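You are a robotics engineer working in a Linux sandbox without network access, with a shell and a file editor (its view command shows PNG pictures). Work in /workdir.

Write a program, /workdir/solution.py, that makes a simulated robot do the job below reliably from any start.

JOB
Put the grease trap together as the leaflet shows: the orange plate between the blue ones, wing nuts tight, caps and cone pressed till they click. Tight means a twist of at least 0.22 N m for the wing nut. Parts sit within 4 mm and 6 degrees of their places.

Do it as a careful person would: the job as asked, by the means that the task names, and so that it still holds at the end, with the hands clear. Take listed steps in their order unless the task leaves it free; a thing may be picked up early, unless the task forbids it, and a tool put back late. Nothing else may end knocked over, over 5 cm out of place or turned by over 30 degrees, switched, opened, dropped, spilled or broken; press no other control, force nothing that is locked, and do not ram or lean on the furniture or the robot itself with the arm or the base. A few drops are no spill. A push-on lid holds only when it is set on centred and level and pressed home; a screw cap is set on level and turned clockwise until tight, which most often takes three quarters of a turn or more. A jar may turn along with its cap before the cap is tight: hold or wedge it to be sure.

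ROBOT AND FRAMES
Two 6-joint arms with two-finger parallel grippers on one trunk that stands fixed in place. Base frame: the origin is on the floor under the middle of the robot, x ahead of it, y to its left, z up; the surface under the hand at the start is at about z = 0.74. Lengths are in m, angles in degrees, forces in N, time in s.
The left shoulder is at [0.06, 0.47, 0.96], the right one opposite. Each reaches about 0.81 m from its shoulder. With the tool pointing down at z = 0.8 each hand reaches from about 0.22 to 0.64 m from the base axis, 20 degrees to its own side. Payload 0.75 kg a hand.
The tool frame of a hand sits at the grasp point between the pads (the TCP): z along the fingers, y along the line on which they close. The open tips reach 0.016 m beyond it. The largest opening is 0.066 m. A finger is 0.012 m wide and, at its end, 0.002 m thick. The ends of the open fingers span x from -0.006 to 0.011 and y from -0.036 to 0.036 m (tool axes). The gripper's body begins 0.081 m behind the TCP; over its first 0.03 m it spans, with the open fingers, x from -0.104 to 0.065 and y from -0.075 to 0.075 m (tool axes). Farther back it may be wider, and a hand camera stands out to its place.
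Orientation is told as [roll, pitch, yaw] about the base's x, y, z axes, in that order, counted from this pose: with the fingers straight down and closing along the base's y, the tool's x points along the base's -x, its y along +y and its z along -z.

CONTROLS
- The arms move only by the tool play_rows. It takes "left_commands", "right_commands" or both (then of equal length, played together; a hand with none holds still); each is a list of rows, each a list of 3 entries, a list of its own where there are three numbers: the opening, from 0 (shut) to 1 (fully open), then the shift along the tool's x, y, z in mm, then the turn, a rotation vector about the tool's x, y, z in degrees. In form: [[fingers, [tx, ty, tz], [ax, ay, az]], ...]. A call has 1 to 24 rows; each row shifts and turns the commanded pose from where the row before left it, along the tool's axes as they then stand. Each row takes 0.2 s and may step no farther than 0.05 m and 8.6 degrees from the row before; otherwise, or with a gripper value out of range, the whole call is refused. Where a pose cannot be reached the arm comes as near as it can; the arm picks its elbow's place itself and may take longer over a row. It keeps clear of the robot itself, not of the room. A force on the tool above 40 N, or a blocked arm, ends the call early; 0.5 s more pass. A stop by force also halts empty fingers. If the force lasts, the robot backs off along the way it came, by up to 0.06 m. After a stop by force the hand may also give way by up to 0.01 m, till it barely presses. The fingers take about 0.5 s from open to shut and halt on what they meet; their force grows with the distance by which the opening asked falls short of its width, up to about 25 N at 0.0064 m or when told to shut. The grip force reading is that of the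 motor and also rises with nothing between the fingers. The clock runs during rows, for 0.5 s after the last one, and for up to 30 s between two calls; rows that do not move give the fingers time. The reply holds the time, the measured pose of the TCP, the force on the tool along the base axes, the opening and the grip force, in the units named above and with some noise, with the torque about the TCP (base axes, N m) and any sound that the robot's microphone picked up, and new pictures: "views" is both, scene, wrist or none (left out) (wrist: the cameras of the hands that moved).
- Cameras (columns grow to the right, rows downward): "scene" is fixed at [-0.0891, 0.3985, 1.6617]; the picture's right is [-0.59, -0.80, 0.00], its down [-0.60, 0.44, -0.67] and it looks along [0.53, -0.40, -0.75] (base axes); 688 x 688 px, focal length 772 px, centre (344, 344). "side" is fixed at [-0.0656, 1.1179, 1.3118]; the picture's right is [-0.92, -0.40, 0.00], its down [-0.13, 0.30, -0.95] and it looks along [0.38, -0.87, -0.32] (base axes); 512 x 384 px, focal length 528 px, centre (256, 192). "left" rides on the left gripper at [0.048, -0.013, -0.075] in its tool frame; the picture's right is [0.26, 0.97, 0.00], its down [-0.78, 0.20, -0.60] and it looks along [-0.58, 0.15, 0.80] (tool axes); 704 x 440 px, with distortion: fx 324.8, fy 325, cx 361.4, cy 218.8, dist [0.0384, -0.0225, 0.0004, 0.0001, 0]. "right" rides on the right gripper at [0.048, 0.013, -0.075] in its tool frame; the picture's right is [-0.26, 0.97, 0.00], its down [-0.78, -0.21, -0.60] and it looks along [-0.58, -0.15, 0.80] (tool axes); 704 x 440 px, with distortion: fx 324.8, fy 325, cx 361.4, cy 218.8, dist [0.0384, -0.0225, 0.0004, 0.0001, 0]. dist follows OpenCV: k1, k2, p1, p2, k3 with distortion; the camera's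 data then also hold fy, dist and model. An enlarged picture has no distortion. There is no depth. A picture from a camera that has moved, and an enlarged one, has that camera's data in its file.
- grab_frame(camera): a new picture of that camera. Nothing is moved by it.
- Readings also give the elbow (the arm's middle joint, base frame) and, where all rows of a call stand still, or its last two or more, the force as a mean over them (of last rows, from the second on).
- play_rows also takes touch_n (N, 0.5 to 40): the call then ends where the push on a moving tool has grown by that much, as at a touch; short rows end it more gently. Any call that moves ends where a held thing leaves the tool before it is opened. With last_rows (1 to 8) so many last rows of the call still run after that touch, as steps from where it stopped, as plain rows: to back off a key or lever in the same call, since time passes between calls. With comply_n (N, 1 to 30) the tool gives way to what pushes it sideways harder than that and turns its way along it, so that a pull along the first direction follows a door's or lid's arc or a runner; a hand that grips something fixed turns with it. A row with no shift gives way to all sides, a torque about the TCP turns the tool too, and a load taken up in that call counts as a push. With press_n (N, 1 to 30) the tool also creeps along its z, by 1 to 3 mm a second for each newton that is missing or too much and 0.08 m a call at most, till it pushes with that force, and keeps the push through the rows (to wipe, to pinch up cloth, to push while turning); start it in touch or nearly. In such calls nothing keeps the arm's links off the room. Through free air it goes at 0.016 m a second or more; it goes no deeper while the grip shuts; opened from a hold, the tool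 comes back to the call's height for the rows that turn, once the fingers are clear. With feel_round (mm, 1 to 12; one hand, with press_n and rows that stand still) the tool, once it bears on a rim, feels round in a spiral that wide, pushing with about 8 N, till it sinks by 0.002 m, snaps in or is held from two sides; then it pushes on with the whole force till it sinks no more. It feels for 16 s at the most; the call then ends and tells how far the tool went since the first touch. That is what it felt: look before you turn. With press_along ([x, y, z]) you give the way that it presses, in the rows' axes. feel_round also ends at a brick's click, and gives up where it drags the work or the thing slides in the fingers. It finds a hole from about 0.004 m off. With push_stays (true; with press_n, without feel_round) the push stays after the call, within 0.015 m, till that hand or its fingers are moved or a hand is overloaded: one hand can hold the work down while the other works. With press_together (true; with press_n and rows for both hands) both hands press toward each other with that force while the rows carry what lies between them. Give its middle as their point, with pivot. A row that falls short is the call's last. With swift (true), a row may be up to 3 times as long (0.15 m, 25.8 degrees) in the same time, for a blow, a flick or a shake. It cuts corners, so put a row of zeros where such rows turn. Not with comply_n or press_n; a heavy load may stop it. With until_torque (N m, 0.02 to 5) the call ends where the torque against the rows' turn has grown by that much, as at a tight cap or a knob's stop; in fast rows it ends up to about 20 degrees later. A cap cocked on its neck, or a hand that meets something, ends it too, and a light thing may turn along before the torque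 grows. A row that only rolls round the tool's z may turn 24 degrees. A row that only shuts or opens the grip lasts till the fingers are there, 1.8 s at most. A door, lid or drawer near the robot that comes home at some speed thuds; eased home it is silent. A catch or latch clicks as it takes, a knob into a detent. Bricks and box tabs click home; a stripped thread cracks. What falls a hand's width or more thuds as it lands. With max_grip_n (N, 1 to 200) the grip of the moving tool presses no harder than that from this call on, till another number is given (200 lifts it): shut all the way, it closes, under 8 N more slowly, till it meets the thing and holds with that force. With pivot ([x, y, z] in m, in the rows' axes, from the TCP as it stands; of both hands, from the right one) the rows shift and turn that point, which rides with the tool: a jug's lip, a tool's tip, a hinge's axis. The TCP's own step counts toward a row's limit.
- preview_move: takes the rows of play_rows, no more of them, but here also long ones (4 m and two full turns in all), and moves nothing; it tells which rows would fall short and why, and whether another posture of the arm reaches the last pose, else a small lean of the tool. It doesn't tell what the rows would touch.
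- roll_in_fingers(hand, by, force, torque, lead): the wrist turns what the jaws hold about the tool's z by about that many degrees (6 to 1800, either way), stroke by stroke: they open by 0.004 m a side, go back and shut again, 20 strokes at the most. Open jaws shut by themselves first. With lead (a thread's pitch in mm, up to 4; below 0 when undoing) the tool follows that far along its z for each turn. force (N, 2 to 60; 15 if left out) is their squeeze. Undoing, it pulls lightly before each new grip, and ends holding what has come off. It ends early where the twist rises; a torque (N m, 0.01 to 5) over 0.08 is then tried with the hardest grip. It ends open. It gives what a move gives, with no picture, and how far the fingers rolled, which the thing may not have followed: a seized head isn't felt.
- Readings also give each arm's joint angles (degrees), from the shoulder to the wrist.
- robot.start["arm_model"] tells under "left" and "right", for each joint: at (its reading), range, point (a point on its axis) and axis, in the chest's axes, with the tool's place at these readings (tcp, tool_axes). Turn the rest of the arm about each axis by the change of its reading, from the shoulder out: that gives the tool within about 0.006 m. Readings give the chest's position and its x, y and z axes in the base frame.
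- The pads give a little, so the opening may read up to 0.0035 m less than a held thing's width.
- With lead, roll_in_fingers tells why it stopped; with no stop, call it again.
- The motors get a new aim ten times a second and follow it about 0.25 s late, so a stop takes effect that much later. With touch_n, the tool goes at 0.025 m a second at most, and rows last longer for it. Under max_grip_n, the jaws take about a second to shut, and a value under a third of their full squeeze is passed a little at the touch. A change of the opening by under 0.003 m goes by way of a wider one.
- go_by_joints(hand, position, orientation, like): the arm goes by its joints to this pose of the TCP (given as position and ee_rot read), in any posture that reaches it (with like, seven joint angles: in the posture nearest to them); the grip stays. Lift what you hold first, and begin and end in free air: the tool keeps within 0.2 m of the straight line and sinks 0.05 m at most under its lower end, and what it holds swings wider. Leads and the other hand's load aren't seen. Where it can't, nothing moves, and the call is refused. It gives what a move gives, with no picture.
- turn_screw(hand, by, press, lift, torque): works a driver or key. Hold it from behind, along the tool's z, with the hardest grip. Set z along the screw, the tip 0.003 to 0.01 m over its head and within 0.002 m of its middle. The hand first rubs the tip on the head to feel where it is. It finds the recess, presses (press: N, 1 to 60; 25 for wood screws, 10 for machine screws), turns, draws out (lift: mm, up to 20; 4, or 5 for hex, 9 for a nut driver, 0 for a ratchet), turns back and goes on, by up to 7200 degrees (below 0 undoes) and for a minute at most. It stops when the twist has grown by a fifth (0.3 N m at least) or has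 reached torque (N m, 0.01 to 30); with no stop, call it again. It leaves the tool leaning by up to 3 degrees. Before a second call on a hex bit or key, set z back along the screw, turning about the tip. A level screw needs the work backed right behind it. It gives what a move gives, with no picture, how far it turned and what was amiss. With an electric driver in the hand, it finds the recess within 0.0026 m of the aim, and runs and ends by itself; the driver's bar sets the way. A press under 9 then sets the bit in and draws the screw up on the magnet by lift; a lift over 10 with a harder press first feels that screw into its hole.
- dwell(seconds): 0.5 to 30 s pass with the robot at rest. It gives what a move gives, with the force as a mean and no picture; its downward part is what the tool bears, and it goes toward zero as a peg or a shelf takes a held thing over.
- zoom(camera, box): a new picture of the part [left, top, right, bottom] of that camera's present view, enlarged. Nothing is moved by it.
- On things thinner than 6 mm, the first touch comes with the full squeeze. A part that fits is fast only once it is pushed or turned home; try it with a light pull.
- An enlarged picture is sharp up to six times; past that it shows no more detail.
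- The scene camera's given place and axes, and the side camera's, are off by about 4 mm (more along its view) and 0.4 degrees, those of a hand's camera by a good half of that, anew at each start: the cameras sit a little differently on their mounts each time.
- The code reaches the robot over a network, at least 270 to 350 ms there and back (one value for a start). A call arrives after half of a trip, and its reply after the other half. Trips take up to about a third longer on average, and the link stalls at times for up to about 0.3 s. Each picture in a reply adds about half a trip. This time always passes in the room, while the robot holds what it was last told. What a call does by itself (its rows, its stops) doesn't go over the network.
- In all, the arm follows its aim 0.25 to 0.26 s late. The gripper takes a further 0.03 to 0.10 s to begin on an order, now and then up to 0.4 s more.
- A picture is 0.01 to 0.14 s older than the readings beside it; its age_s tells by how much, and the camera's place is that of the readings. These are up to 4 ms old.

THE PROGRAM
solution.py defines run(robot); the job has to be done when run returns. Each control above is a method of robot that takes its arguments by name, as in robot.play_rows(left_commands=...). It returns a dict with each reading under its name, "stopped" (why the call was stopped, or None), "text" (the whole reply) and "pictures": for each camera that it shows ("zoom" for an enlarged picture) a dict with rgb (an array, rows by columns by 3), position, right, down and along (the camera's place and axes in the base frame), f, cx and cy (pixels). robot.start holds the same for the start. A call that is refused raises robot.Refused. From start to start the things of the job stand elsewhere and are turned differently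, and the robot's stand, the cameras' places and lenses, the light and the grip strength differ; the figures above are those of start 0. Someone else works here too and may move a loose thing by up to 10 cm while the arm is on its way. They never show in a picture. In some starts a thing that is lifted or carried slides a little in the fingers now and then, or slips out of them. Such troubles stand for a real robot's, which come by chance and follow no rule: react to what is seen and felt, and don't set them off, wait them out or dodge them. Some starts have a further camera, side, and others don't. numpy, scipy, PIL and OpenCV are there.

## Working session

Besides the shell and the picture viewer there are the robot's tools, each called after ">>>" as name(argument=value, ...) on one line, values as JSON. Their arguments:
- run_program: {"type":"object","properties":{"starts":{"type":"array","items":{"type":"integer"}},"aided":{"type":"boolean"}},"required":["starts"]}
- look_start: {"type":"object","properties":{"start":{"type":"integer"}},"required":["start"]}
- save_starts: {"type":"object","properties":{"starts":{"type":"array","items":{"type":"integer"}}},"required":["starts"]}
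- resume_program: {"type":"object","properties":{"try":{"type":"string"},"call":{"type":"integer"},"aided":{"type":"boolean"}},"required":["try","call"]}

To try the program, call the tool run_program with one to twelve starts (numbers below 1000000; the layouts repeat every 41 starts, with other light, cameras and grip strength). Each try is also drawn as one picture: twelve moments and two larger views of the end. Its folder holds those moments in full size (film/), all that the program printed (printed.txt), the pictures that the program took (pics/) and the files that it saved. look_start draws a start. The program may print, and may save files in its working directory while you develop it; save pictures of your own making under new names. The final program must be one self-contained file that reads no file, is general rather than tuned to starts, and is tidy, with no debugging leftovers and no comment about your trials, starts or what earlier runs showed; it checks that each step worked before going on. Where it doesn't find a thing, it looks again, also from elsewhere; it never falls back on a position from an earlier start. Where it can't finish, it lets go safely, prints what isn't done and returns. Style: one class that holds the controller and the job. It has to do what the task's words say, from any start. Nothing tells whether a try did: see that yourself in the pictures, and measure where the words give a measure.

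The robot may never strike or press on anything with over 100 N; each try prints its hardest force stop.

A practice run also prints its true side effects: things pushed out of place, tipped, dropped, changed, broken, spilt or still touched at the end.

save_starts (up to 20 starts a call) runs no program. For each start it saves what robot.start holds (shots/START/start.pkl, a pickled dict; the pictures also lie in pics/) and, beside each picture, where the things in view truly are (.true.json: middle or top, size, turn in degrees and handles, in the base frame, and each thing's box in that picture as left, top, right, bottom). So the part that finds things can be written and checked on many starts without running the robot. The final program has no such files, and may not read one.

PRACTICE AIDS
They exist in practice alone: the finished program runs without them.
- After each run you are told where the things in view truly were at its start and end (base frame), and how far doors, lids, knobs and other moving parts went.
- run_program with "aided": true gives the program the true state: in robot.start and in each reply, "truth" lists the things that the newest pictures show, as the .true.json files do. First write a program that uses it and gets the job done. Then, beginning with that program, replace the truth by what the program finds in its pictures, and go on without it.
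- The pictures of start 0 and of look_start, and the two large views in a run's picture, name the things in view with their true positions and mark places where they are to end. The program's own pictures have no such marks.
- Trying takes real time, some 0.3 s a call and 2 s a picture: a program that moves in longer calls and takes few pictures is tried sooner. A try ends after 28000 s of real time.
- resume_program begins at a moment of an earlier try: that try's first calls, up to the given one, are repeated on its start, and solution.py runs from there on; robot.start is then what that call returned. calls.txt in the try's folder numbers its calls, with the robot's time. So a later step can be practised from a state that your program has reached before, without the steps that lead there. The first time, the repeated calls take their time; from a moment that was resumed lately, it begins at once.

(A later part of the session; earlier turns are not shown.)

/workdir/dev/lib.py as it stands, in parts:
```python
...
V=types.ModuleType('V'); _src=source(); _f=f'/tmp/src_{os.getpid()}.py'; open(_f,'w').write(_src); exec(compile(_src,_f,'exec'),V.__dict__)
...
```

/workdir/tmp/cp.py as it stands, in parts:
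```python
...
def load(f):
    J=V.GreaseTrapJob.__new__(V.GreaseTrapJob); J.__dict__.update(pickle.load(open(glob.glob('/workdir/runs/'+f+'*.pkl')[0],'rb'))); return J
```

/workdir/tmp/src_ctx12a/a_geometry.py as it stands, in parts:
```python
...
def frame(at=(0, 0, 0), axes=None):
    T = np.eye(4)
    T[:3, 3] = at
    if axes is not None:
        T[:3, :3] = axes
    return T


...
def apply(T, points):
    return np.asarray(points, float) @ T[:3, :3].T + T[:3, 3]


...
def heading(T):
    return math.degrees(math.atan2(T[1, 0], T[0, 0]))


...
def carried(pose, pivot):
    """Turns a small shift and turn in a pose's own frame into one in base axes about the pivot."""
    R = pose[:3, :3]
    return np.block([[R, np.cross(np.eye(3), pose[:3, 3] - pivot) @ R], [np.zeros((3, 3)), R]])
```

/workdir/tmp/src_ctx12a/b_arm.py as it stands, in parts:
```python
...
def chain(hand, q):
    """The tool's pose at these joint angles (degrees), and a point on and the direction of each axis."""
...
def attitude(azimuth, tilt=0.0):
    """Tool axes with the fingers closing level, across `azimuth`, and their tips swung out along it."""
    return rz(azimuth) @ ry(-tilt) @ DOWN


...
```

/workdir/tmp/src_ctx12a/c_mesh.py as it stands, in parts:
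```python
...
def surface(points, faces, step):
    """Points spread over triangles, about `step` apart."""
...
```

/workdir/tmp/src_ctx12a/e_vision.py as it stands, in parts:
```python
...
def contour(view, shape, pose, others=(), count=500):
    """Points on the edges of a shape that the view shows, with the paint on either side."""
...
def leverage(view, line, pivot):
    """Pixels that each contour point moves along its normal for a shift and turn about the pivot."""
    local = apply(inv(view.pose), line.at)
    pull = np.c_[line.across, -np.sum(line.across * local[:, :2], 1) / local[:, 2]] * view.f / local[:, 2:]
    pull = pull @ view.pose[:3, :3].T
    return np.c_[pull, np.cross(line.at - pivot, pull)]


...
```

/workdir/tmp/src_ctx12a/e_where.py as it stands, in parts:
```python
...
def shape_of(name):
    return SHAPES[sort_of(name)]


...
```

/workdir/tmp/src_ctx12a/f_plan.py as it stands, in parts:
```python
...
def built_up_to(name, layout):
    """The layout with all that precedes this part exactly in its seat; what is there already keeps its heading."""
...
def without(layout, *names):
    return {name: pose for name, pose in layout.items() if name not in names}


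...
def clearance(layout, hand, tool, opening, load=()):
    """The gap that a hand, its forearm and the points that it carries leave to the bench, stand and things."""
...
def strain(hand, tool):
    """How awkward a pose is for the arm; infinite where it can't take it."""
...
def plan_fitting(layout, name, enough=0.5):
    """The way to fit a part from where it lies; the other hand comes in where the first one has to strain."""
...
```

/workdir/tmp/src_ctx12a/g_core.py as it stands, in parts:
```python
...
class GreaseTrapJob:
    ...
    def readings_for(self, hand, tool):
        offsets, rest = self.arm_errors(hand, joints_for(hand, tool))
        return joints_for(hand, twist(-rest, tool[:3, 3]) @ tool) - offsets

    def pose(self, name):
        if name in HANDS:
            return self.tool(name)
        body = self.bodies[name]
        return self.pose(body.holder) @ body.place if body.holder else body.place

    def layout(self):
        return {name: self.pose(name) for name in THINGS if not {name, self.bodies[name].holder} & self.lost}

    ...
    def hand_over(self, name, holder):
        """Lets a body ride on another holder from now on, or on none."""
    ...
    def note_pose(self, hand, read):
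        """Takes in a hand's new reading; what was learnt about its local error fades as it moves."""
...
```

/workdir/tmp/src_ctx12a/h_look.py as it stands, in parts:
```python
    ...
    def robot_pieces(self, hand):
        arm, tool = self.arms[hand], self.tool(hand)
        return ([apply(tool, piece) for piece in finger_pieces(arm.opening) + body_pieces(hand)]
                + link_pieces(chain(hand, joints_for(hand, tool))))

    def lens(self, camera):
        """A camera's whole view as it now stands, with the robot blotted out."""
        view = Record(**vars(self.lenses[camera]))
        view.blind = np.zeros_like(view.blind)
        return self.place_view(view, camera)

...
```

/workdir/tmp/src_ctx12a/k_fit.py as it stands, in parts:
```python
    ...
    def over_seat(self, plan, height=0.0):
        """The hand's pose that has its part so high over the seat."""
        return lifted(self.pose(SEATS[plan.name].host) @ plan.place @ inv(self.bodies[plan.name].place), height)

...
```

```bash
cd /workdir; cat dev/fake.py; cat src/e_vision.py; cat tmp/cp.py
```

```text
"""Kinematic stand-in for the robot: tests the planning and the job logic offline."""
import sys; sys.path.insert(0,'/workdir/dev'); sys.path.insert(0,'/workdir/tmp')
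from lib import *
import lays,os
class Rob:
    class Refused(Exception): pass
class Fake(V.GreaseTrapJob):
    def __init__(s,st,seed=0,nudge=0.,slip=0.):
        r=Rob(); r.start=pickle.load(open(f'/workdir/shots/{st}/start.pkl','rb'))
        s.rng=np.random.default_rng(seed*1000+st); s.t=0; s.calls=0; s.log=[]; s.W=lays.layout(st); s.on={n:None for n in s.W}
        for n in V.RACKED: s.put(n,s.W[n],'rack')
        xt,yt=s.W['tank'][:2,3]; s.B=np.array([[xt-.29,yt-.70],[xt+.12,yt+.70]]); s.nudge,s.slip=nudge,slip; s.warned=set(); s.tag=f'{st}_{seed}'; s.turns={}
        super().__init__(r)
        for a in s.arms.values(): a.mount_known=True
    def put(s,n,T,on=None): s.W[n]=V.inv(s.true(on))@T if on else T; s.on[n]=on
    def true(s,n):
        if n in V.HANDS: return s.tool(n)
        return s.true(s.on[n])@s.W[n] if s.on[n] else s.W[n]
    def truths(s): return {n:s.true(n) for n in s.W}
    def say(s,*a): s.log.append(' '.join(map(str,a)))
    def warn(s,w):
        if w not in s.warned: s.warned.add(w); s.say('<<'+w+'>>')
    def call(s,c,**a): s.t+=1; s.calls+=1; return {}
    def anchor(s,h): pass
    def go(s,h,T): s.note_pose(h,T); s.arms[h].aim=T
    def drive(s,paths,rest=1,free=True,push=None):
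        if push is not None: return s.note_sound('snap')
        n=max(map(len,paths.values())); s.t+=(n+rest)*.2+1.0*(n//24+1); s.calls+=n//24+1
        for k in range(n):
            for h,p in paths.items():
                T=p[min(k,len(p)-1)]; U=V.drawn_in(h,T)
                if V.distance(T,U)>.003: s.warn(f'reach {h} {s.doing} {V.distance(T,U)*1000:.0f}')
                s.go(h,U); a=s.arms[h]; held=[m for m in s.W if s.on[m]==h]
                if not held and not s.pinch: a.opening=a.grip*V.WIDEST
                if free and k%2==0 and not s.pinch:
                    L=V.without(s.truths(),*held,s.doing.split(':')[-1])
                    if V.clearance(L,h,U,a.opening)<-.002: s.warn(f'touch {h} {s.doing} '+str([m for m in L if V.clearance({m:L[m]},h,U,a.opening)<-.002][:3])+f' op{a.opening*1000:.0f}')
                    if n>6:
                        c=lambda h:np.vstack([V.surface(q,V.ConvexHull(q).simplices,.03) for q in s.robot_pieces(h)])
                        if V.distance(s.tool('left'),s.tool('right'))<.45 and k%4==0 and V.cKDTree(c('left')).query(c('right'))[0].min()<.015: s.warn(f'arms {s.doing}')
                if free and held and n>6 and s.rng.random()<s.slip/n:
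                    s.drop(held[0]); a.opening=0; raise V.Setback('the held thing left the tool')
        if s.pinch: s.put('tank',V.level_pose([s.tool(h)[:3,3] for h in V.HANDS],[s.pinch[h] for h in V.HANDS]))
    pinch=None; doing=''
    def scatter(s,n,at,lo,hi,rest=np.eye(4)):
        for k in range(400):
            a=s.rng.uniform(0,6.3); T=V.frame([*(at[:2,3]+s.rng.uniform(lo,hi+k*.0005)*np.array([np.cos(a),np.sin(a)])),V.BENCH],V.rz(V.heading(at)+s.rng.uniform(-20,20)))@rest
            p=V.apply(T,V.shape_of(n).cloud)
            if (p[:,:2]>s.B[0]+.01).all() and (p[:,:2]<s.B[1]+[.1,0]).all() and V.gap_to({m:U for m,U in s.truths().items() if m!=n and s.on[m]!=n},p,.01)>0 and not (np.abs(V.apply(V.inv(s.true('tank')),T[:3,3])[:2])<[.14,.08]).all()*(n!='tank'): return s.put(n,T)
    def drop(s,n):
        R=[np.eye(4)]+V.tumbled(n); k=1 if n in V.RACKED else 0 if n=='lid' else s.rng.integers(2) if n=='basket' else s.rng.integers(len(R)); s.say(f'*drop {n} {k}*'); s.scatter(n,s.true(n),0,.03,V.frame(axes=V.rz(s.rng.uniform(0,360)))@R[k])
    def set_opening(s,o,*hands):
        s.t+=1.6; s.calls+=1
        if o==0 and len(hands)==2: s.pinch={h:(V.inv(s.true('tank'))@s.tool(h))[:3,3] for h in hands}
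        elif o: s.pinch=None
        for h in hands:
            a=s.arms[h]; a.grip=min(o/V.WIDEST,1); a.opening=min(o,V.WIDEST)
            if o==0 and s.pinch: a.opening=.0027
            if o==0 and not s.pinch and V.distance(s.true(s.p.name)@s.p.grip,s.tool(h))<.006: s.put(s.p.name,s.true(s.p.name),h); a.opening=s.p.family.width
            for m in s.W:
                if o and s.on[m]==h:
                    s.put(m,V.lifted(s.true(m),-s.p.drop*(s.p.place is not None)),V.SEATS[m].host if s.p.place is not None else None)
                    if s.p.place is not None and m not in V.NUTS: s.W[m]=V.SEATS[m].places[0]
    def picture(s,camera,points=None): s.t+=.5; s.calls+=1; s.pics+=1
    pics=0
    def edge_count(s,view,name): return 250
    def measure(s,view,camera,name,*doubts):
        T=s.true(name); ok=V.distance(T,s.pose(name))<.015
        b=s.bodies[name]
        if ok:
            T=T@V.twist(s.rng.standard_normal(6)*[.0003,.0003,.0001,.001,.001,.003],np.zeros(3))
            b.place=V.inv(s.pose(b.holder))@T if b.holder else T
        return V.Record(good=ok,count=200,match=.8 if ok else .05)
    def find_lost(s):
        for c in s.viewpoints(): break
        for n in sorted(s.lost,key=V.THINGS.index):
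            h=s.on[n] if s.on[n] in s.W else None
            s.add(n,s.W[n] if h else s.true(n),V.FIND_ERROR,h)
        sought,s.lost=s.lost,set(); s.t+=5
        for n in sought:
            if n in s.fallen: s.examine(n)
    def survey(s): s.find_lost(); s.bench=s.B.copy(); s.t+=25; s.tight()
    def tight(s):
        s.bench+=[[.01,.03],[-.045,-.03]]
        if os.environ.get('TIGHT'): y=np.concatenate([V.apply(T,V.shape_of(n).points)[:,1] for n,T in s.truths().items()]); s.bench[:,1]=y.min()-.01,y.max()+.01
    def take(s,p):
        s.p=p; s.doing='take:'+p.name
        if s.rng.random()<s.nudge and not s.on[p.name]: s.scatter(p.name,s.true(p.name),.05,.1); s.say(f'*nudge {p.name}*')
        s.say(f"{'' if p.place is not None else '>'}{p.name}:{p.hand[0]}{round(180-V.lean_of(p.goal@p.grip))}"); super().take(p)
    def deliver(s,p): s.doing='put:'+p.name; super().deliver(p)
    def haul(s,p):
        s.doing='haul:tank'
        if s.rng.random()<s.nudge: s.scatter('tank',s.true('tank'),.05,.1); s.say('*nudge tank*')
        s.say(f'HAUL{p.way[-1][:2,3].round(3)}@{s.t:.0f}'); super().haul(p)
    def lower(s,h,goal,depth,step=.003):
        to=-depth if depth==.011 else 0; n=int((s.tool(h)[2,3]-goal[2,3]-to)/step)+2
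        s.go(h,V.lifted(goal,to)); s.t+=1.25*n; s.calls+=n; return to
    def press(s,h,f): s.go(h,s.over_seat(s.plan,.008*(s.plan.name in V.NUTS))); s.t+=14
    def stroke(s,n,h):
        s.doing='turn:'+n; s.arms[h].grip=V.NUT_OPENING/V.WIDEST; s.settle(h,s.nut_grip(n,h)); s.t+=9; s.calls+=3; s.turns[n]=s.turns.get(n,0)+1
        s.put(n,V.lifted(s.true(n),-.0005)@V.frame(axes=V.rz(-170)),'tank'); s.measure(None,h,n); s.go(h,V.lifted(s.tool(h),.032)); return s.turns[n]>=12
    def advance(s):
        try: super().advance()
        except V.Setback as e:
            s.say(f'[{e}]')
            if 'left the tool' not in str(e) and 'not where' not in str(e):
                s.bad+=1
                if s.bad==1: pickle.dump({k:v for k,v in s.__dict__.items() if k not in('robot','lenses')},open(f'/workdir/tmp/fk/{s.tag}.pkl','wb'))
                if s.bad>2: raise RuntimeError('stop')
            raise
    bad=0
    def travel(s,h,goal): s.last=(h,s.tool(h),goal); super().travel(h,goal)
def one(a):
    import io,contextlib,traceback
    t0=time.time(); J=Fake(*a)
    with contextlib.redirect_stdout(io.StringIO()):
        try: J.run()
        except RuntimeError: pass
        except Exception: J.say(traceback.format_exc())
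    ok=len(J.seated)==11
    print(f"{a[0]}/{a[1]} {'ok' if ok else 'FAIL'} t{J.t:.0f} c{J.calls} p{J.pics} cpu{time.time()-t0:.0f}",' '.join(J.log)[:900] if not ok or '-v' in sys.argv else ' '.join(l for l in J.log if l[0] in '<>[*H'),flush=True)
    return ok,J.t
if __name__=='__main__':
    from multiprocessing import Pool
    seed,nudge,slip=int(sys.argv[1]),float(sys.argv[2]),float(sys.argv[3]); sts=[int(x) for x in sys.argv[4:] if x!='-v'] or range(41)
    r=np.array(Pool(int(os.environ.get("P",2))).map(one,[(st,seed,nudge,slip) for st in sts],1)); print('ok',r[:,0].sum(),'of',len(r),'mean time',r[r[:,0]>0,1].mean())
# ---------------------------------------------------------------- pictures

SIGHT_ERROR, SHAPE_ERROR = spread(0.0002, 0.1), 0.00015


def view_of(picture):
    """A picture without distortion, as log colours, with its camera's pose and lens."""
    axes = np.column_stack([picture["right"], picture["down"], picture["along"]])
    rgb = np.ascontiguousarray(picture["rgb"])
    return Record(rgb=rgb, smooth=cv2.GaussianBlur(rgb.astype(np.float32), (0, 0), 0.8),
                  pose=frame(picture["position"], Rotation.from_matrix(axes).as_matrix()),
                  f=float(picture["f"]), centre=np.array([picture["cx"], picture["cy"]]) - 0.5,
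                  size=np.array(rgb.shape[1::-1]), blind=np.zeros(rgb.shape[:2], np.uint8))


def project(view, points):
    back = inv(view.pose)
    local = back[:3, :3] @ np.reshape(points, (-1, 3)).T + back[:3, 3:]
    pixels = local[:2] * (view.f / np.maximum(local[2], 1e-3)) + view.centre[:, None]
    return pixels.T.reshape(*np.shape(points)[:-1], 2)


def blot(view, pieces, margin):
    """Marks as blind what lies behind convex pieces, given by their corners."""
    cover = np.zeros_like(view.blind)
    for corners in pieces:
        depth = apply(inv(view.pose), corners)[:, 2] - 0.004
        i, j = np.nonzero((depth[:, None] > 0) & (depth <= 0))
        cuts = corners[i] + (corners[j] - corners[i]) * (depth[i] / (depth[i] - depth[j]))[:, None]
        if depth.max() > 0:
            pixels = np.clip(project(view, np.vstack([corners[depth > 0], cuts])), -3e4, 3e4)
            cv2.fillConvexPoly(cover, cv2.convexHull(np.rint(pixels).astype(np.int32)), 1)
    view.blind |= cv2.dilate(cover, np.ones((2 * margin + 1,) * 2, np.uint8))


def cast(view, bodies, pixels):
    """Depth, paint, normal and body of the first surface behind each pixel."""
    rays = np.c_[(pixels - view.centre) / view.f, np.ones(len(pixels))].astype(np.float32)
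    hit = Record(depth=np.full(len(rays), np.inf), paint=np.full(len(rays), NOTHING),
                 normal=np.zeros((len(rays), 3)), body=np.full(len(rays), -1))
    for number, (shape, pose) in enumerate(bodies):
        T = inv(view.pose) @ pose
        points = apply(T, shape.points)
        near = np.arange(len(rays))
        if points[:, 2].min() > 0:
            flat = points[:, :2] / points[:, 2:]
            near = near[((rays[:, :2] >= flat.min(0)) & (rays[:, :2] <= flat.max(0))).all(1)]
        if not len(near):
            continue
        corner = points[shape.faces]
        sides = np.cross(corner, np.roll(corner, -1, 1))
        volume = np.sum(sides[:, 0] * corner[:, 2], 1)
        front = np.flatnonzero(volume < 0)
        sides = sides[front]
        planes = sides.astype(np.float32)
        inside = rays[near] @ planes[:, 0].T <= 0
        inside &= rays[near] @ planes[:, 1].T <= 0
        i, j = np.nonzero(inside)
        i = near[i]
        third = np.sum(rays[i] * planes[j, 2], 1) <= 0
        i, j = i[third], j[third]
        depth = volume[front[j]] / np.minimum(np.sum(rays[i] * sides[j].sum(1), 1), -1e-15)
        order = np.argsort(-depth)
        order = order[depth[order] < hit.depth[i[order]]]
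        i, face = i[order], front[j[order]]
        hit.depth[i], hit.paint[i], hit.body[i] = depth[order], shape.paints[face], number
        hit.normal[i] = shape.normals[face] @ T[:3, :3].T
    return hit


def contour(view, shape, pose, others=(), count=500):
    """Points on the edges of a shape that the view shows, with the paint on either side."""
    points = apply(pose, shape.points)
    eye = view.pose[:3, 3]
    normals = shape.normals @ pose[:3, :3].T
    facing = np.sum(normals * (eye - points[shape.faces[:, 0]]), 1) > 0
    one, two = facing[shape.beside].T
    depth = (points - eye) @ view.pose[:3, 2]
    edges = np.flatnonzero(((one != two) | (one & shape.sharp)) & (depth[shape.ends].min(1) > 0.01))
    a, b = (project(view, points[shape.ends[edges, k]]) for k in (0, 1))
    length = np.linalg.norm(b - a, axis=1) + 1e-9
    shown = length * ((np.maximum(a, b) > 0) & (np.minimum(a, b) < view.size)).all(1)
    total = np.cumsum(shown)
    marks = np.arange(1.0, total[-1] if len(total) else 0, max(3.0, np.minimum(shown, 700).sum() / (2 * count)))
    k = np.searchsorted(total, marks)
    share = (total[k] - marks) / length[k]
    ends = shape.ends[edges[k]]
    share = share / depth[ends[:, 1]] / (share / depth[ends[:, 1]] + (1 - share) / depth[ends[:, 0]])
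    at = points[ends[:, 0]] + share[:, None] * (points[ends[:, 1]] - points[ends[:, 0]])
    pixel, across = project(view, at), (b - a)[k, ::-1] * [1, -1] / length[k, None]
    within = np.flatnonzero(((pixel > 4) & (pixel < view.size - 5)).all(1))
    within = within[view.blind[tuple(pixel[within].astype(int).T[::-1])] == 0]
    at, pixel, across, ends, share = (v[within] for v in (at, pixel, across, ends, share))
    hit = cast(view, [(shape, pose), *others], np.vstack([pixel - 0.6 * across, pixel + 0.6 * across]))
    n, own = len(at), (at - eye) @ view.pose[:3, 2]
    depth, paint, body = hit.depth.reshape(2, n), hit.paint.reshape(2, n), hit.body.reshape(2, n)
    slack = 0.0005 + 4 * own / view.f
    seen = (depth > own - slack).all(0) & (body == 0).any(0)
    flush = ((np.sum(hit.normal[:n] * hit.normal[n:], 1) > 0.9) & (paint[0] == paint[1])
             & (depth < own + 3 * slack).all(0))
    keep = seen & ~flush
    return Record(at=at[keep], pixel=pixel[keep], across=across[keep], paint=paint[:, keep],
                  ends=ends[keep], share=share[keep], noise=np.hypot(0.6, SHAPE_ERROR * view.f / own[keep]))


def colours(rgb):
    """Log brightness and two log colour ratios."""
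    r, g, b = np.moveaxis(np.log(np.asarray(rgb, np.float32) + 12), -1, 0)
    return np.stack([np.log(np.sum(rgb, -1) / 3 + 12), (r - g) * 0.707, (r + g - 2 * b) * 0.408], -1)


def crossings(view, line, reach):
    """For each contour point, the offsets (px) and merits of the picture's edges that cross its normal."""
    steps = np.arange(-reach - 2, reach + 3, dtype=np.float32)
    along = line.across[:, ::-1] * [1, -1]
    rgb = 0
    for side in (-2, 0, 2):
        grid = (line.pixel + side * along)[:, None] + steps[None, :, None] * line.across[:, None]
        rgb = rgb + cv2.remap(view.smooth, grid.astype(np.float32), None, cv2.INTER_LINEAR,
                              borderMode=cv2.BORDER_REPLICATE) / 3
    slope, level = rgb[:, 2:] - rgb[:, :-2], (rgb[:, 2:] + rgb[:, :-2]) / 2
    change = colours(level + slope / 2) - colours(level - slope / 2)
    expected = colours(PAINTS[line.paint[1]]) - colours(PAINTS[line.paint[0]])
    hue = np.linalg.norm(expected[:, 1:], axis=1)[:, None]
    tint = np.maximum(np.einsum("nlc,nc->nl", change[..., 1:], expected[:, 1:]) / (hue + 1e-6), 0)
    light = change[..., 0]
    grey = np.where(np.abs(expected[:, :1]) > 0.45, np.maximum(light * np.sign(expected[:, :1]), 0), np.abs(light))
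    strength = np.where(hue > 0.25, tint + np.minimum(np.abs(light), 3 * tint), grey)
    steepness = np.linalg.norm(slope, axis=2)
    low, mid, high = steepness[:, :-2], steepness[:, 1:-1], steepness[:, 2:]
    merit = np.where((mid > low) & (mid >= high), strength[:, 1:-1], 0)
    grid = (line.pixel[:, None] + steps[None, 2:-2, None] * line.across[:, None]).astype(np.float32)
    merit[cv2.remap(view.blind, grid, None, cv2.INTER_NEAREST) > 0] = 0
    offset = steps[2:-2] + np.clip((high - low) / (2 * (2 * mid - low - high) + 1e-9), -0.5, 0.5)
    merit = merit ** 2 / (merit ** 2 + np.where(hue > 0.25, 0.15, 0.07) ** 2)
    return offset, merit


def leverage(view, line, pivot):
    """Pixels that each contour point moves along its normal for a shift and turn about the pivot."""
    local = apply(inv(view.pose), line.at)
    pull = np.c_[line.across, -np.sum(line.across * local[:, :2], 1) / local[:, 2]] * view.f / local[:, 2:]
    pull = pull @ view.pose[:3, :3].T
    return np.c_[pull, np.cross(line.at - pivot, pull)]


def scatter_search(gain, merit, start, width):
    """The best of many trial steps, drawn ever closer round the leading ones."""
    random = np.random.default_rng(0)
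    pick = np.linspace(0, len(gain) - 1, min(len(gain), 350)).astype(int)
    gain, reach = gain[pick], merit.shape[1] // 2
    trials = random.standard_normal((2500, len(start))) * width
    trials[0] = 0
    scale = max(np.sqrt(np.mean(np.sum(gain ** 2, 1))) * width, 1.0)
    shape = np.linalg.cholesky(np.linalg.inv(gain.T @ gain / len(gain) + np.eye(len(start)) * (scale / width) ** 2 / 9))
    for blur in np.geomspace(max(scale / 5, 1.5), 1.2, 5):
        span = int(2.5 * blur)
        table = np.zeros((len(pick), 2 * (reach + span) + 3), np.float32)
        for k in range(-span, span + 1):
            part = table[:, 1 + span + k:1 + span + k + merit.shape[1]]
            np.maximum(part, merit[pick] * math.exp(-0.5 * (k / blur) ** 2), out=part)
        column = np.clip(np.rint(trials @ gain.T).astype(int) + reach + span + 1, 0, table.shape[1] - 1)
        score = table[np.arange(len(pick)), column].mean(1) - 0.004 * np.sum((start + trials) ** 2, 1)
        best = trials[np.argsort(-score)[:40]]
        scatter = random.standard_normal((1200, len(start))) @ shape.T * blur * 0.7
        trials = np.vstack([best, np.repeat(best, 30, 0) + scatter])
    return best[0]


def fit(views, shape, guess, root, others=(), pivot=None, rounds=3):
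    """The pose near `guess` at which the shape's edges lie on those of the pictures.

    `root` is the root of the guess's covariance about the pivot. The result holds the pose, the share
    of edge points that found an edge (match), their number, and what the pictures tell (information).
    """
    pivot = guess[:3, 3] if pivot is None else pivot
    root = root[:, np.abs(root).sum(0) > 0]
    z = np.zeros(root.shape[1])
    result = Record(pose=guess, match=0.0, count=0, information=np.zeros((6, 6)), step=np.zeros(6))
    for stage in range(rounds):
        pose = twist(root @ z, pivot) @ guess
        lines = [(v, contour(v, shape, pose, others)) for v in views]
        lines = [(v, line) for v, line in lines if len(line.at)]
        if sum(len(line.at) for _, line in lines) < 12:
            return result
        lever = np.vstack([leverage(v, line, pivot + root[:3] @ z) for v, line in lines])
        gain = lever @ root
        width = 1.0 if stage == 0 else 0.25
        search = stage < rounds - 1
        reach = int(np.clip(2.6 * width * np.sqrt(np.mean(np.sum(gain ** 2, 1))), 6, 110)) if search else 6
        offset, merit = (np.vstack(v) for v in zip(*[crossings(v, line, reach) for v, line in lines]))
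        step = scatter_search(gain, merit, z, width) if search else np.zeros_like(z)
        rows, noise = np.arange(len(gain)), np.concatenate([line.noise for _, line in lines])
        for blur in (2.0, 1.6, 1.3, 1.1, 1.0, 1.0):
            miss = offset - (gain @ step)[:, None]
            vote = merit * np.exp(-0.5 * (miss / (2.1 * noise[:, None] * blur)) ** 2)
            best = vote.argmax(1)
            weight = vote[rows, best] / (noise ** 2 * max(1.0, len(gain) / 100))
            normal = gain.T * weight @ gain + np.eye(len(z))
            step = step + np.linalg.solve(normal, gain.T @ (weight * miss[rows, best]) - (z + step))
        z = z + step
        result = Record(pose=twist(root @ z, pivot) @ guess, match=float(vote[rows, best].mean()), count=len(gain),
                        information=lever.T * weight @ lever, step=root @ z)
    return result

import sys; sys.path.insert(0,'/workdir/dev'); sys.path.insert(0,'/workdir/tmp')
from lib import *
import lays
def load(f):
    J=V.GreaseTrapJob.__new__(V.GreaseTrapJob); J.__dict__.update(pickle.load(open(glob.glob('/workdir/runs/'+f+'*.pkl')[0],'rb'))); return J
```

```bash
cd /workdir; cat > tmp/t45.py <<'E'
from cp import *
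import itertools
J=load('043_start78/cp_459_')
L=J.layout(); plan=V.plan_fitting(V.built_up_to('lid',L),'lid'); print(plan.hand, L['tank'][:3,3], V.heading(L['tank']))
hand=plan.hand; other=V.OTHER[hand]
def go(h,T):
    J.note_pose(h,V.chain(h,J.readings_for(h,T)).tool)
go(hand,L['lid']@plan.grip); J.hand_over('lid',hand); J.arms[hand].opening=.016
go(hand,J.over_seat(plan,.029))
tank=J.pose('tank')
def witness(out,back,z,turn,tilt):
    outward=tank[:3,0]*V.SIDE[other]*np.sign(tank[1,0])
    az=np.degrees(np.arctan2(-outward[1],-outward[0]))+V.SIDE[other]*turn
    return V.frame(tank[:3,3]+out*outward+[-back,0,z-.74],V.attitude(az,tilt))
def info(view,name,pivot):
    others=[(V.shape_of(n),p) for n,p in V.without(J.layout(),name).items()]
    l=V.contour(view,V.shape_of(name),J.pose(name),others)
    if len(l.at)<12: return np.eye(6)*1e-3,0
    lev=V.leverage(view,l,pivot); w=.6/(l.noise**2*max(1,len(lev)/100))
    return lev.T*w@lev,len(lev)
res=[]
for a in itertools.product((.2,.24,.28,.32),(0,.06,.12,.16),(.89,.93),(0,20,40),(0,15,30)):
    T=witness(*a); s=V.strain(other,T)
    if s>3: continue
    c=V.clearance(J.layout(),other,T,.066)
    if c<.025: continue
    go(other,T); view=J.lens(other)
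    piv=tank[:3,3]+[0,0,.12]
    A,na=info(view,'tank',piv); B,nb=info(view,'lid',piv)
    C=np.linalg.inv(A+np.eye(6))+np.linalg.inv(B+np.eye(6))
    e=[]
    for k in(-1,1):
        G=V.carried(V.frame(piv),V.apply(tank,[.152*k,0,.13])); e.append(np.sqrt(np.diag(G@C@G.T))[:2]*1000)
    c2=lambda h:np.vstack([V.surface(q,V.ConvexHull(q).simplices,.02) for q in J.robot_pieces(h)])
    gap=V.cKDTree(c2('left')).query(c2('right'))[0].min()
    res.append((np.max(e),a,round(s,1),na,nb,np.round(e,2).tolist(),round(gap,3)))
for r in sorted(res)[:40]: print(r[1:])
E
cd tmp; OMP_NUM_THREADS=1 timeout 550 python t45.py
```

```text
right [0.38 0.02 0.74] -89.58090451298943
((0.2, 0.12, 0.93, 0, 15), np.float64(0.2), 183, 301, [[0.42, 0.51], [0.48, 0.51]], np.float64(0.084))
((0.2, 0.12, 0.93, 0, 0), np.float64(0.0), 150, 232, [[0.39, 0.56], [0.61, 0.56]], np.float64(0.073))
((0.2, 0.06, 0.93, 20, 15), np.float64(0.2), 82, 492, [[0.25, 0.44], [0.61, 0.44]], np.float64(0.052))
((0.2, 0.12, 0.93, 20, 0), np.float64(0.0), 155, 451, [[0.55, 0.57], [0.62, 0.57]], np.float64(0.05))
((0.24, 0.12, 0.93, 0, 30), np.float64(0.9), 164, 222, [[0.38, 0.55], [0.64, 0.55]], np.float64(0.139))
((0.2, 0.12, 0.93, 0, 30), np.float64(0.8), 228, 318, [[0.42, 0.6], [0.65, 0.6]], np.float64(0.107))
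((0.24, 0.12, 0.93, 20, 0), np.float64(0.0), 197, 417, [[0.49, 0.59], [0.67, 0.59]], np.float64(0.085))
((0.2, 0.12, 0.93, 20, 15), np.float64(0.1), 153, 462, [[0.64, 0.69], [0.55, 0.69]], np.float64(0.075))
((0.2, 0.12, 0.93, 40, 0), np.float64(0.0), 126, 536, [[0.45, 0.35], [0.7, 0.35]], np.float64(0.052))
((0.2, 0, 0.93, 0, 15), np.float64(0.3), 91, 420, [[0.25, 0.43], [0.71, 0.43]], np.float64(0.047))
((0.2, 0, 0.93, 0, 30), np.float64(0.9), 139, 441, [[0.22, 0.37], [0.71, 0.37]], np.float64(0.081))
((0.2, 0.06, 0.93, 0, 15), np.float64(0.3), 100, 416, [[0.21, 0.38], [0.73, 0.38]], np.float64(0.048))
((0.2, 0.12, 0.89, 40, 15), np.float64(0.1), 138, 545, [[0.6, 0.46], [0.73, 0.47]], np.float64(0.084))
((0.2, 0.12, 0.93, 40, 15), np.float64(0.1), 120, 520, [[0.58, 0.45], [0.75, 0.45]], np.float64(0.08))
((0.24, 0.06, 0.89, 20, 15), np.float64(0.2), 158, 498, [[0.25, 0.5], [0.75, 0.5]], np.float64(0.095))
((0.24, 0.06, 0.93, 20, 15), np.float64(0.2), 125, 458, [[0.29, 0.55], [0.76, 0.55]], np.float64(0.089))
((0.2, 0.06, 0.93, 0, 30), np.float64(0.9), 166, 454, [[0.2, 0.38], [0.77, 0.38]], np.float64(0.082))
((0.2, 0.12, 0.89, 20, 15), np.float64(0.1), 157, 473, [[0.72, 0.78], [0.59, 0.79]], np.float64(0.081))
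((0.28, 0.06, 0.89, 20, 15), np.float64(0.2), 142, 415, [[0.32, 0.72], [0.8, 0.72]], np.float64(0.131))
((0.2, 0.06, 0.93, 20, 30), np.float64(0.7), 111, 411, [[0.24, 0.5], [0.81, 0.5]], np.float64(0.087))
((0.24, 0.12, 0.93, 20, 15), np.float64(0.2), 199, 450, [[0.63, 0.82], [0.61, 0.82]], np.float64(0.11))
((0.24, 0.12, 0.89, 20, 15), np.float64(0.2), 196, 460, [[0.63, 0.82], [0.65, 0.82]], np.float64(0.114))
((0.2, 0.16, 0.93, 40, 0), np.float64(0.0), 166, 495, [[0.76, 0.46], [0.82, 0.46]], np.float64(0.08))
((0.2, 0.12, 0.93, 40, 30), np.float64(0.5), 133, 431, [[0.75, 0.62], [0.83, 0.62]], np.float64(0.113))
((0.2, 0.12, 0.89, 40, 30), np.float64(1.6), 151, 398, [[0.84, 0.71], [0.84, 0.71]], np.float64(0.111))
((0.28, 0.06, 0.93, 20, 0), np.float64(0.0), 115, 416, [[0.3, 0.66], [0.84, 0.66]], np.float64(0.102))
((0.2, 0, 0.93, 20, 15), np.float64(0.2), 79, 559, [[0.18, 0.34], [0.85, 0.34]], np.float64(0.044))
((0.28, 0, 0.89, 0, 15), np.float64(0.4), 178, 374, [[0.29, 0.67], [0.86, 0.67]], np.float64(0.131))
((0.24, 0, 0.93, 0, 15), np.float64(0.3), 133, 413, [[0.26, 0.6], [0.86, 0.6]], np.float64(0.087))
((0.24, 0.12, 0.93, 40, 0), np.float64(0.0), 117, 453, [[0.47, 0.51], [0.86, 0.51]], np.float64(0.085))
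((0.24, 0.06, 0.89, 20, 30), np.float64(0.9), 166, 351, [[0.3, 0.8], [0.89, 0.8]], np.float64(0.121))
((0.24, 0.12, 0.89, 40, 15), np.float64(0.1), 133, 476, [[0.61, 0.66], [0.89, 0.66]], np.float64(0.114))
((0.32, 0, 0.89, 0, 15), np.float64(0.4), 180, 314, [[0.29, 0.77], [0.9, 0.77]], np.float64(0.17))
((0.28, 0.12, 0.93, 20, 15), np.float64(0.2), 214, 431, [[0.59, 0.9], [0.67, 0.9]], np.float64(0.147))
((0.2, 0.12, 0.93, 20, 30), np.float64(0.6), 183, 388, [[0.78, 0.9], [0.7, 0.9]], np.float64(0.108))
((0.28, 0.12, 0.93, 20, 0), np.float64(0.0), 234, 306, [[0.44, 0.68], [0.9, 0.68]], np.float64(0.123))
((0.24, 0.12, 0.93, 40, 15), np.float64(0.1), 112, 448, [[0.59, 0.62], [0.9, 0.62]], np.float64(0.109))
((0.24, 0, 0.89, 0, 15), np.float64(0.3), 136, 424, [[0.28, 0.6], [0.91, 0.6]], np.float64(0.092))
((0.24, 0.16, 0.93, 40, 15), np.float64(0.1), 157, 473, [[0.86, 0.7], [0.91, 0.7]], np.float64(0.136))
((0.24, 0, 0.93, 0, 30), np.float64(0.9), 148, 340, [[0.32, 0.74], [0.91, 0.74]], np.float64(0.12))
```

```bash
cd /workdir; for s in 043_start76 043_start82; do echo == $s; grep -n -B7 -A4 "pop" runs/$s/log.txt | cut -c1-200; done; echo; for s in 043_start79 043_start80 043_start81; do echo == $s; grep -n -B2 -A4 "snap" runs/$s/log.txt | cut -c1-200; done
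```

```text
== 043_start76
1036-[745 t1470 r3126]  drive r  1 to [ 0.43 -0.07  0.89] miss [ 0.4  -0.2  -0.04] [-0.3  0.3  0. ] F [ 3.4  4.1 -2.4] op 35.2 {'free': False}
1037-[746 t1471 r3130]  drive r  1 to [ 0.43 -0.07  0.89] miss [0.29 0.01 3.07] [-0.2  0.3  0.2] F [8.3 7.6 0.3] op 35.2 {'free': False}
1038-[747 t1472 r3134]  drive r  1 to [ 0.43 -0.07  0.89] miss [ 0.08 -0.28  1.64] [-0.1  0.1  0.1] F [ 9.8 11.5 -0.5] op 35.2 {'free': False}
1039-[748 t1473 r3138]  drive r  1 to [ 0.43 -0.07  0.88] miss [ 0.37 -0.08  3.15] [ 0.   0.  -0.2] F [1.3 1.  5.1] op 35.2 {'free': False}
1040-[749 t1475 r3143]   !! play_rows None {'heard': 'snap'}
1041-[749 t1475 r3143]  drive r  1 to [ 0.43 -0.07  0.88] miss [-0.5   0.23 -0.09] [-0.4  0.   0.2] F [-6.1 -3.6  8.2] op 35.2 {'rest': 2, 'free': False, 'push': [0, 0, -6]}
1042-[749 t1475 r3143] RESTS -0.9
1043:[750 t1476 r3147]   !! play_rows None {'heard': 'pop'}
1044-[750 t1476 r3147]  drive r  1 to [ 0.43 -0.07  0.88] miss [ 0.42 -0.13  2.07] [-0.   0.1  0.1] F [-6.8 -6.6 -2.4] op 35.2 {'free': False}
1045-[751 t1477 r3150]  opening 43.6 [44.0]
1046-[752 t1479 r3153]  drive r  4 to [ 0.43 -0.07  0.91] miss [ 0.23 -0.58 -0.41] [-0. -0.  0.] F [ 2.2  2.2 -5.1] op 44.0 
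1047-[753 t1481 r3155]  drive r  3 to [ 0.43 -0.07  0.93] miss [ 1.41  0.49 -1.07] [-0. -0. -0.] F [ 1.8  2.  -4.9] op 65.9 {'rest': 2}
== 043_start82
1007-[699 t1415 r3105]  drive r  1 to [0.38 0.11 0.92] miss [ 0.   -0.46  4.89] [ 0.2 -0.2  0.1] F [-3.1 -4.9  1.5] op 50.1 {'free': False}
1008-[700 t1416 r3109]  drive r  1 to [0.38 0.11 0.92] miss [ 0.13 -0.49  3.88] [ 0.2 -0.2  0. ] F [2.3 3.8 3.9] op 50.1 {'free': False}
1009-[701 t1417 r3113]  drive r  1 to [0.38 0.11 0.91] miss [ 0.04 -0.49  5.58] [ 0.2 -0.2  0. ] F [-1.2 -3.1  2.6] op 50.1 {'free': False}
1010-[702 t1418 r3117]  drive r  1 to [0.38 0.11 0.91] miss [ 0.23 -0.31  3.83] [ 0.2 -0.2  0. ] F [1.5 2.2 3. ] op 50.1 {'free': False}
1011-[703 t1420 r3122]   !! play_rows None {'heard': 'snap'}
1012-[703 t1420 r3122]  drive r  1 to [0.38 0.11 0.91] miss [0.13 0.3  0.51] [ 0.  -0.   0.1] F [ 8.5 15.8  6.8] op 50.1 {'rest': 2, 'free': False, 'push': [0, 0, -6]}
1013-[703 t1420 r3122] RESTS 0.4
1014:[704 t1421 r3125]   !! play_rows None {'heard': 'pop'}
1015-[704 t1421 r3125]  drive r  1 to [0.38 0.11 0.91] miss [-0.51 -0.35  1.82] [-0.3  0.1  0.1] F [-3.4 -6.6 -4. ] op 49.9 {'free': False}
1016-[705 t1422 r3129]  opening 60.0 [60.2]
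1017-[706 t1425 r3132]  drive r  6 to [0.38 0.11 0.95] miss [-0.33 -0.4   2.93] [ 0.  -0.2  0.3] F [-0.4  0.9 -6.4] op 60.2 
1018-[707 t1427 r3134]  drive r  3 to [0.38 0.11 0.97] miss [ 0.   -0.72 -2.09] [-0.1  0.1 -0.2] F [ -6.3 -12.   -3.3] op 65.9 {'rest': 2}
--
1103-[765 t1517 r3330]  drive r  1 to [ 0.38 -0.07  0.89] miss [ 0.76 -0.1  -0.24] [ 0.3 -0.   0.2] F [3.7 4.5 2.7] op 34.6 {'free': False}
1104-[766 t1519 r3334]  drive r  1 to [ 0.38 -0.07  0.88] miss [ 0.55 -0.04  2.21] [ 0.  -0.2  0.1] F [0.5 0.2 3.7] op 34.6 {'free': False}
1105-[767 t1520 r3338]  drive r  1 to [ 0.38 -0.07  0.88] miss [ 0.56 -0.04  3.03] [ 0.  -0.2  0.1] F [1.3 2.5 5.7] op 34.6 {'free': False}
1106-[768 t1521 r3343]  drive r  1 to [ 0.38 -0.07  0.88] miss [ 0.11 -0.1   0.8 ] [ 0.1 -0.  -0. ] F [ 2.4  3.1 11.3] op 34.6 {'rest': 2, 'free': False, 'push': [0, 0, -6]}
1107-[769 t1523 r3348]   !! play_rows None {'heard': 'snap'}
1108-[769 t1523 r3348]  drive r  1 to [ 0.38 -0.07  0.88] miss [0.73 0.35 0.49] [ 0.3  0.3 -0.5] F [-6.1 -9.2 12.1] op 34.6 {'rest': 2, 'free': False, 'push': [0, 0, -10]}
1109-[769 t1523 r3348] RESTS -0.5
1110:[770 t1524 r3352]   !! play_rows None {'heard': 'pop'}
1111-[770 t1524 r3352]  drive r  1 to [ 0.38 -0.07  0.88] miss [0.09 0.19 1.8 ] [-0.1  0.   0. ] F [-4.1 -4.9 -2. ] op 34.6 {'free': False}
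1112-[771 t1526 r3355]  opening 43.6 [43.8]
1113-[772 t1528 r3358]  drive r  5 to [ 0.38 -0.07  0.91] miss [ 0.84 -0.1   1.6 ] [ 0.  -0.1  0.1] F [ 0.  -0.5 -4.9] op 43.8 
1114-[773 t1529 r3360]  drive r  3 to [ 0.38 -0.07  0.93] miss [-0.29 -0.31 -0.49] [-0.   0.   0.2] F [ 1.7  2.2 -4.8] op 65.6 {'rest': 2}

== 043_start79
645-[436 t804 r1636]  drive r  1 to [ 0.38 -0.07  0.84] miss [ 0.65 -0.1   0.96] [-0.1  0.1 -0.1] F [-1.5 -2.7  5.3] op 39.0 {'free': False}
646-[437 t806 r1642]  drive r  1 to [ 0.38 -0.07  0.84] miss [1.63 1.31 2.83] [ 0.2 -0.2 -0.1] F [2.8 3.7 7.5] op 39.0 {'free': False}
647:[438 t807 r1647]   !! play_rows None {'heard': 'snap'}
648-[438 t807 r1647]  drive r  1 to [ 0.38 -0.07  0.84] miss [-0.3 -0.3  1.1] [ 0.   0.  -0.1] F [-4.  -4.8 13.3] op 39.0 {'rest': 2, 'free': False, 'push': [0, 0, -6]}
649-[438 t807 r1647] RESTS -0.1
650-[439 t808 r1651]  drive r  1 to [ 0.38 -0.07  0.84] miss [-0.1  0.1 -0.1] [0. 0. 0.] F [4.  5.4 0.5] op 39.0 {'free': False}
651-[440 t810 r1653]  opening 48.8 [49.2]
--
1005-[701 t1388 r3094]  drive r  1 to [0.37 0.11 0.91] miss [0.34 0.91 3.94] [ 0.5 -0.3  0.1] F [1.6 3.4 3.1] op 51.0 {'free': False}
1006-[702 t1390 r3098]  drive r  1 to [0.37 0.11 0.91] miss [0.13 1.01 3.75] [ 0.5 -0.3  0.1] F [-2.6 -8.1  0.7] op 51.0 {'free': False}
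1007:[703 t1391 r3103]   !! play_rows None {'heard': 'snap'}
1008-[703 t1391 r3103]  drive r  1 to [0.37 0.11 0.91] miss [0.21 0.1  0.4 ] [0.1 0.1 0.1] F [1.5 1.9 6.5] op 51.0 {'rest': 2, 'free': False, 'push': [0, 0, -6]}
1009-[703 t1391 r3103] RESTS 0.2
1010-[704 t1392 r3107]  drive r  1 to [0.37 0.11 0.91] miss [-0.1  0.3 -0.1] [-0.  -0.   0.1] F [ 3.6  9.5 -0.9] op 51.0 {'free': False}
1011-[705 t1393 r3110]  opening 60.0 [59.9]
--
1050-[734 t1446 r3206]  drive r  1 to [ 0.38 -0.07  0.89] miss [0.3  0.24 3.78] [ 0.4 -0.1 -0.2] F [-0.6 -1.3  2.4] op 34.6 {'free': False}
1051-[735 t1447 r3211]  drive r  1 to [ 0.38 -0.07  0.88] miss [0.5  0.06 3.24] [ 0.3 -0.1 -0. ] F [1.5 1.5 4.7] op 34.6 {'free': False}
1052:[736 t1448 r3216]   !! play_rows None {'heard': 'snap'}
1053-[736 t1448 r3216]  drive r  1 to [ 0.38 -0.07  0.89] miss [0.2  0.02 0.51] [ 0.1 -0.2  0.1] F [ 3.5  3.6 13.5] op 34.6 {'rest': 2, 'free': False, 'push': [0, 0, -6]}
1054-[736 t1448 r3216] RESTS -0.3
1055-[737 t1449 r3220]  drive r  1 to [ 0.38 -0.07  0.89] miss [-0.1   0.09 -0.  ] [0.1 0.1 0. ] F [ 1.4  0.7 -2.6] op 34.6 {'free': False}
1056-[738 t1451 r3223]  opening 43.6 [43.7]
== 043_start80
584-[404 t737 r1335]  drive r  1 to [ 0.38 -0.07  0.84] miss [ 0.29 -0.27  1.87] [ 0.1 -0.1  0.1] F [-6.1 -6.4  0.9] op 38.5 {'free': False}
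585-[405 t739 r1344]  drive r  1 to [ 0.38 -0.07  0.84] miss [0.8  0.32 3.18] [ 0.3 -0.2  0.1] F [2.4 3.3 8.1] op 38.5 {'free': False}
586:[406 t740 r1356]   !! play_rows None {'heard': 'snap'}
587-[406 t740 r1356]  drive r  1 to [ 0.38 -0.07  0.84] miss [-0.2  -0.59  0.59] [-0.1  0.  -0. ] F [ 1.4  3.1 13.3] op 38.5 {'rest': 2, 'free': False, 'push': [0, 0, -6]}
588-[406 t740 r1356] RESTS -0.2
589-[407 t741 r1362]  drive r  1 to [ 0.38 -0.07  0.84] miss [0.  0.1 0.1] [0. 0. 0.] F [ 1.7  1.6 -1. ] op 38.5 {'free': False}
590-[408 t743 r1366]  opening 48.8 [48.7]
--
966-[683 t1352 r2866]  drive r  1 to [0.37 0.11 0.92] miss [-0.45 -1.39  0.46] [-0.2 -0.  -0.1] F [0.5 2.4 4. ] op 50.8 {'free': False}
967-[684 t1353 r2870]  drive r  1 to [0.37 0.11 0.91] miss [-0.34 -1.09  1.86] [-0.2 -0.  -0. ] F [-1.6 -2.6  2.9] op 50.8 {'free': False}
968:[685 t1354 r2874]   !! play_rows None {'heard': 'snap'}
969-[685 t1354 r2874]  drive r  1 to [0.37 0.11 0.91] miss [ 0.29 -0.41  1.17] [ 0.1 -0.4  0.4] F [3.4 7.8 3.9] op 50.8 {'free': False}
970-[686 t1355 r2878]  drive r  1 to [0.37 0.11 0.91] miss [ 0.18 -0.41  2.06] [-0.1 -0.2 -0. ] F [-3.5 -9.5  0.1] op 50.8 {'free': False}
971-[686 t1355 r2878] RESTS 0.1
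972-[687 t1357 r2882]  drive r  1 to [0.37 0.11 0.91] miss [0.  0.1 0. ] [ 0.1 -0.1 -0. ] F [ 7.8 15.   1.6] op 50.8 {'free': False}
--
1010-[719 t1426 r3004]  drive r  1 to [ 0.37 -0.07  0.89] miss [ 0.81 -0.85 -1.74] [-0.2  0.1 -0.3] F [ 2.2  3.1 -2.3] op 34.8 {'free': False}
1011-[720 t1428 r3008]  drive r  1 to [ 0.37 -0.07  0.89] miss [ 0.91 -0.74 -0.34] [-0.1 -0.  -0.2] F [7.4 9.7 1.5] op 34.8 {'free': False}
1012:[721 t1429 r3013]   !! play_rows None {'heard': 'snap'}
1013-[721 t1429 r3013]  drive r  1 to [ 0.37 -0.07  0.88] miss [ 1.11 -0.54  0.48] [ 0.1 -0.2 -0.1] F [ 4.8  5.6 10.2] op 34.8 {'free': False}
1014-[721 t1429 r3013] RESTS -1.5
1015-[722 t1430 r3017]  drive r  1 to [ 0.38 -0.07  0.89] miss [-0.1  0.  -0. ] [-0.  0. -0.] F [1.1 1.6 3.5] op 34.8 {'free': False}
1016-[723 t1432 r3020]  opening 43.6 [43.7]
== 043_start81
600-[412 t744 r1528]  drive r  1 to [ 0.39 -0.07  0.84] miss [0.6  0.26 1.01] [ 0.1 -0.   0. ] F [-0.1 -0.5  3. ] op 39.1 {'free': False}
601-[413 t745 r1535]  drive r  1 to [ 0.39 -0.07  0.84] miss [1.3  0.96 3.21] [ 0.2 -0.2  0. ] F [0.  0.9 7.7] op 39.1 {'free': False}
602:[414 t747 r1541]   !! play_rows None {'heard': 'snap'}
603-[414 t747 r1541]  drive r  1 to [ 0.39 -0.07  0.84] miss [ 0.19 -0.4   0.71] [ 0.   0.1 -0.1] F [-1.9 -0.7 11.4] op 39.0 {'rest': 2, 'free': False, 'push': [0, 0, -6]}
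604-[414 t747 r1541] RESTS -0.1
605-[415 t748 r1546]  drive r  1 to [ 0.39 -0.07  0.84] miss [ 0.4 -0.3  0.3] [0. 0. 0.] F [-3.2 -4.3 -2.2] op 39.0 {'free': False}
606-[416 t750 r1551]  opening 48.8 [48.6]
--
947-[665 t1316 r3015]  drive r  1 to [0.39 0.11 0.91] miss [-0.21  0.63  2.47] [ 0.4 -0.   0.2] F [1.6 2.  3.8] op 50.9 {'free': False}
948-[666 t1317 r3019]  drive r  1 to [0.39 0.11 0.91] miss [-0.11  0.63  3.39] [ 0.4 -0.   0.2] F [0.2 0.6 3.6] op 50.9 {'free': False}
949:[667 t1319 r3023]   !! play_rows None {'heard': 'snap'}
950-[667 t1319 r3023]  drive r  1 to [0.39 0.11 0.91] miss [0.5  0.3  0.91] [ 0.  0. -0.] F [ 7.4 13.   9.7] op 50.9 {'rest': 2, 'free': False, 'push': [0, 0, -6]}
951-[667 t1319 r3023] RESTS 0.3
952-[668 t1320 r3027]  drive r  1 to [0.39 0.11 0.91] miss [ 0.11 -0.1   0.1 ] [-0.  -0.1 -0.1] F [ 1.7  2.2 -3. ] op 50.9 {'free': False}
953-[669 t1321 r3030]  opening 60.0 [59.6]
--
990-[697 t1379 r3149]  drive r  1 to [ 0.39 -0.07  0.89] miss [0.33 0.83 2.5 ] [ 0.2 -0.1 -0.1] F [0.9 1.4 3.1] op 34.3 {'free': False}
991-[698 t1381 r3154]  drive r  1 to [ 0.39 -0.07  0.89] miss [-0.01 -0.1   0.91] [ 0.3  0.3 -0.4] F [ 1.1  0.5 11.5] op 34.3 {'rest': 2, 'free': False, 'push': [0, 0, -6]}
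992:[699 t1382 r3160]   !! play_rows None {'heard': 'snap'}
993-[699 t1382 r3160]  drive r  1 to [ 0.39 -0.07  0.89] miss [ 0.26  0.11 -0.2 ] [ 0.8  0.7 -0.9] F [ 2.5  1.  14.3] op 34.3 {'rest': 2, 'free': False, 'push': [0, 0, -10]}
994-[699 t1382 r3160] RESTS -1.8
995-[700 t1384 r3165]  drive r  1 to [ 0.39 -0.07  0.89] miss [-0.   -0.19  0.11] [-0.   0.1 -0. ] F [-0.8 -1.9 -3.5] op 34.3 {'free': False}
996-[701 t1385 r3168]  opening 43.6 [43.4]
```

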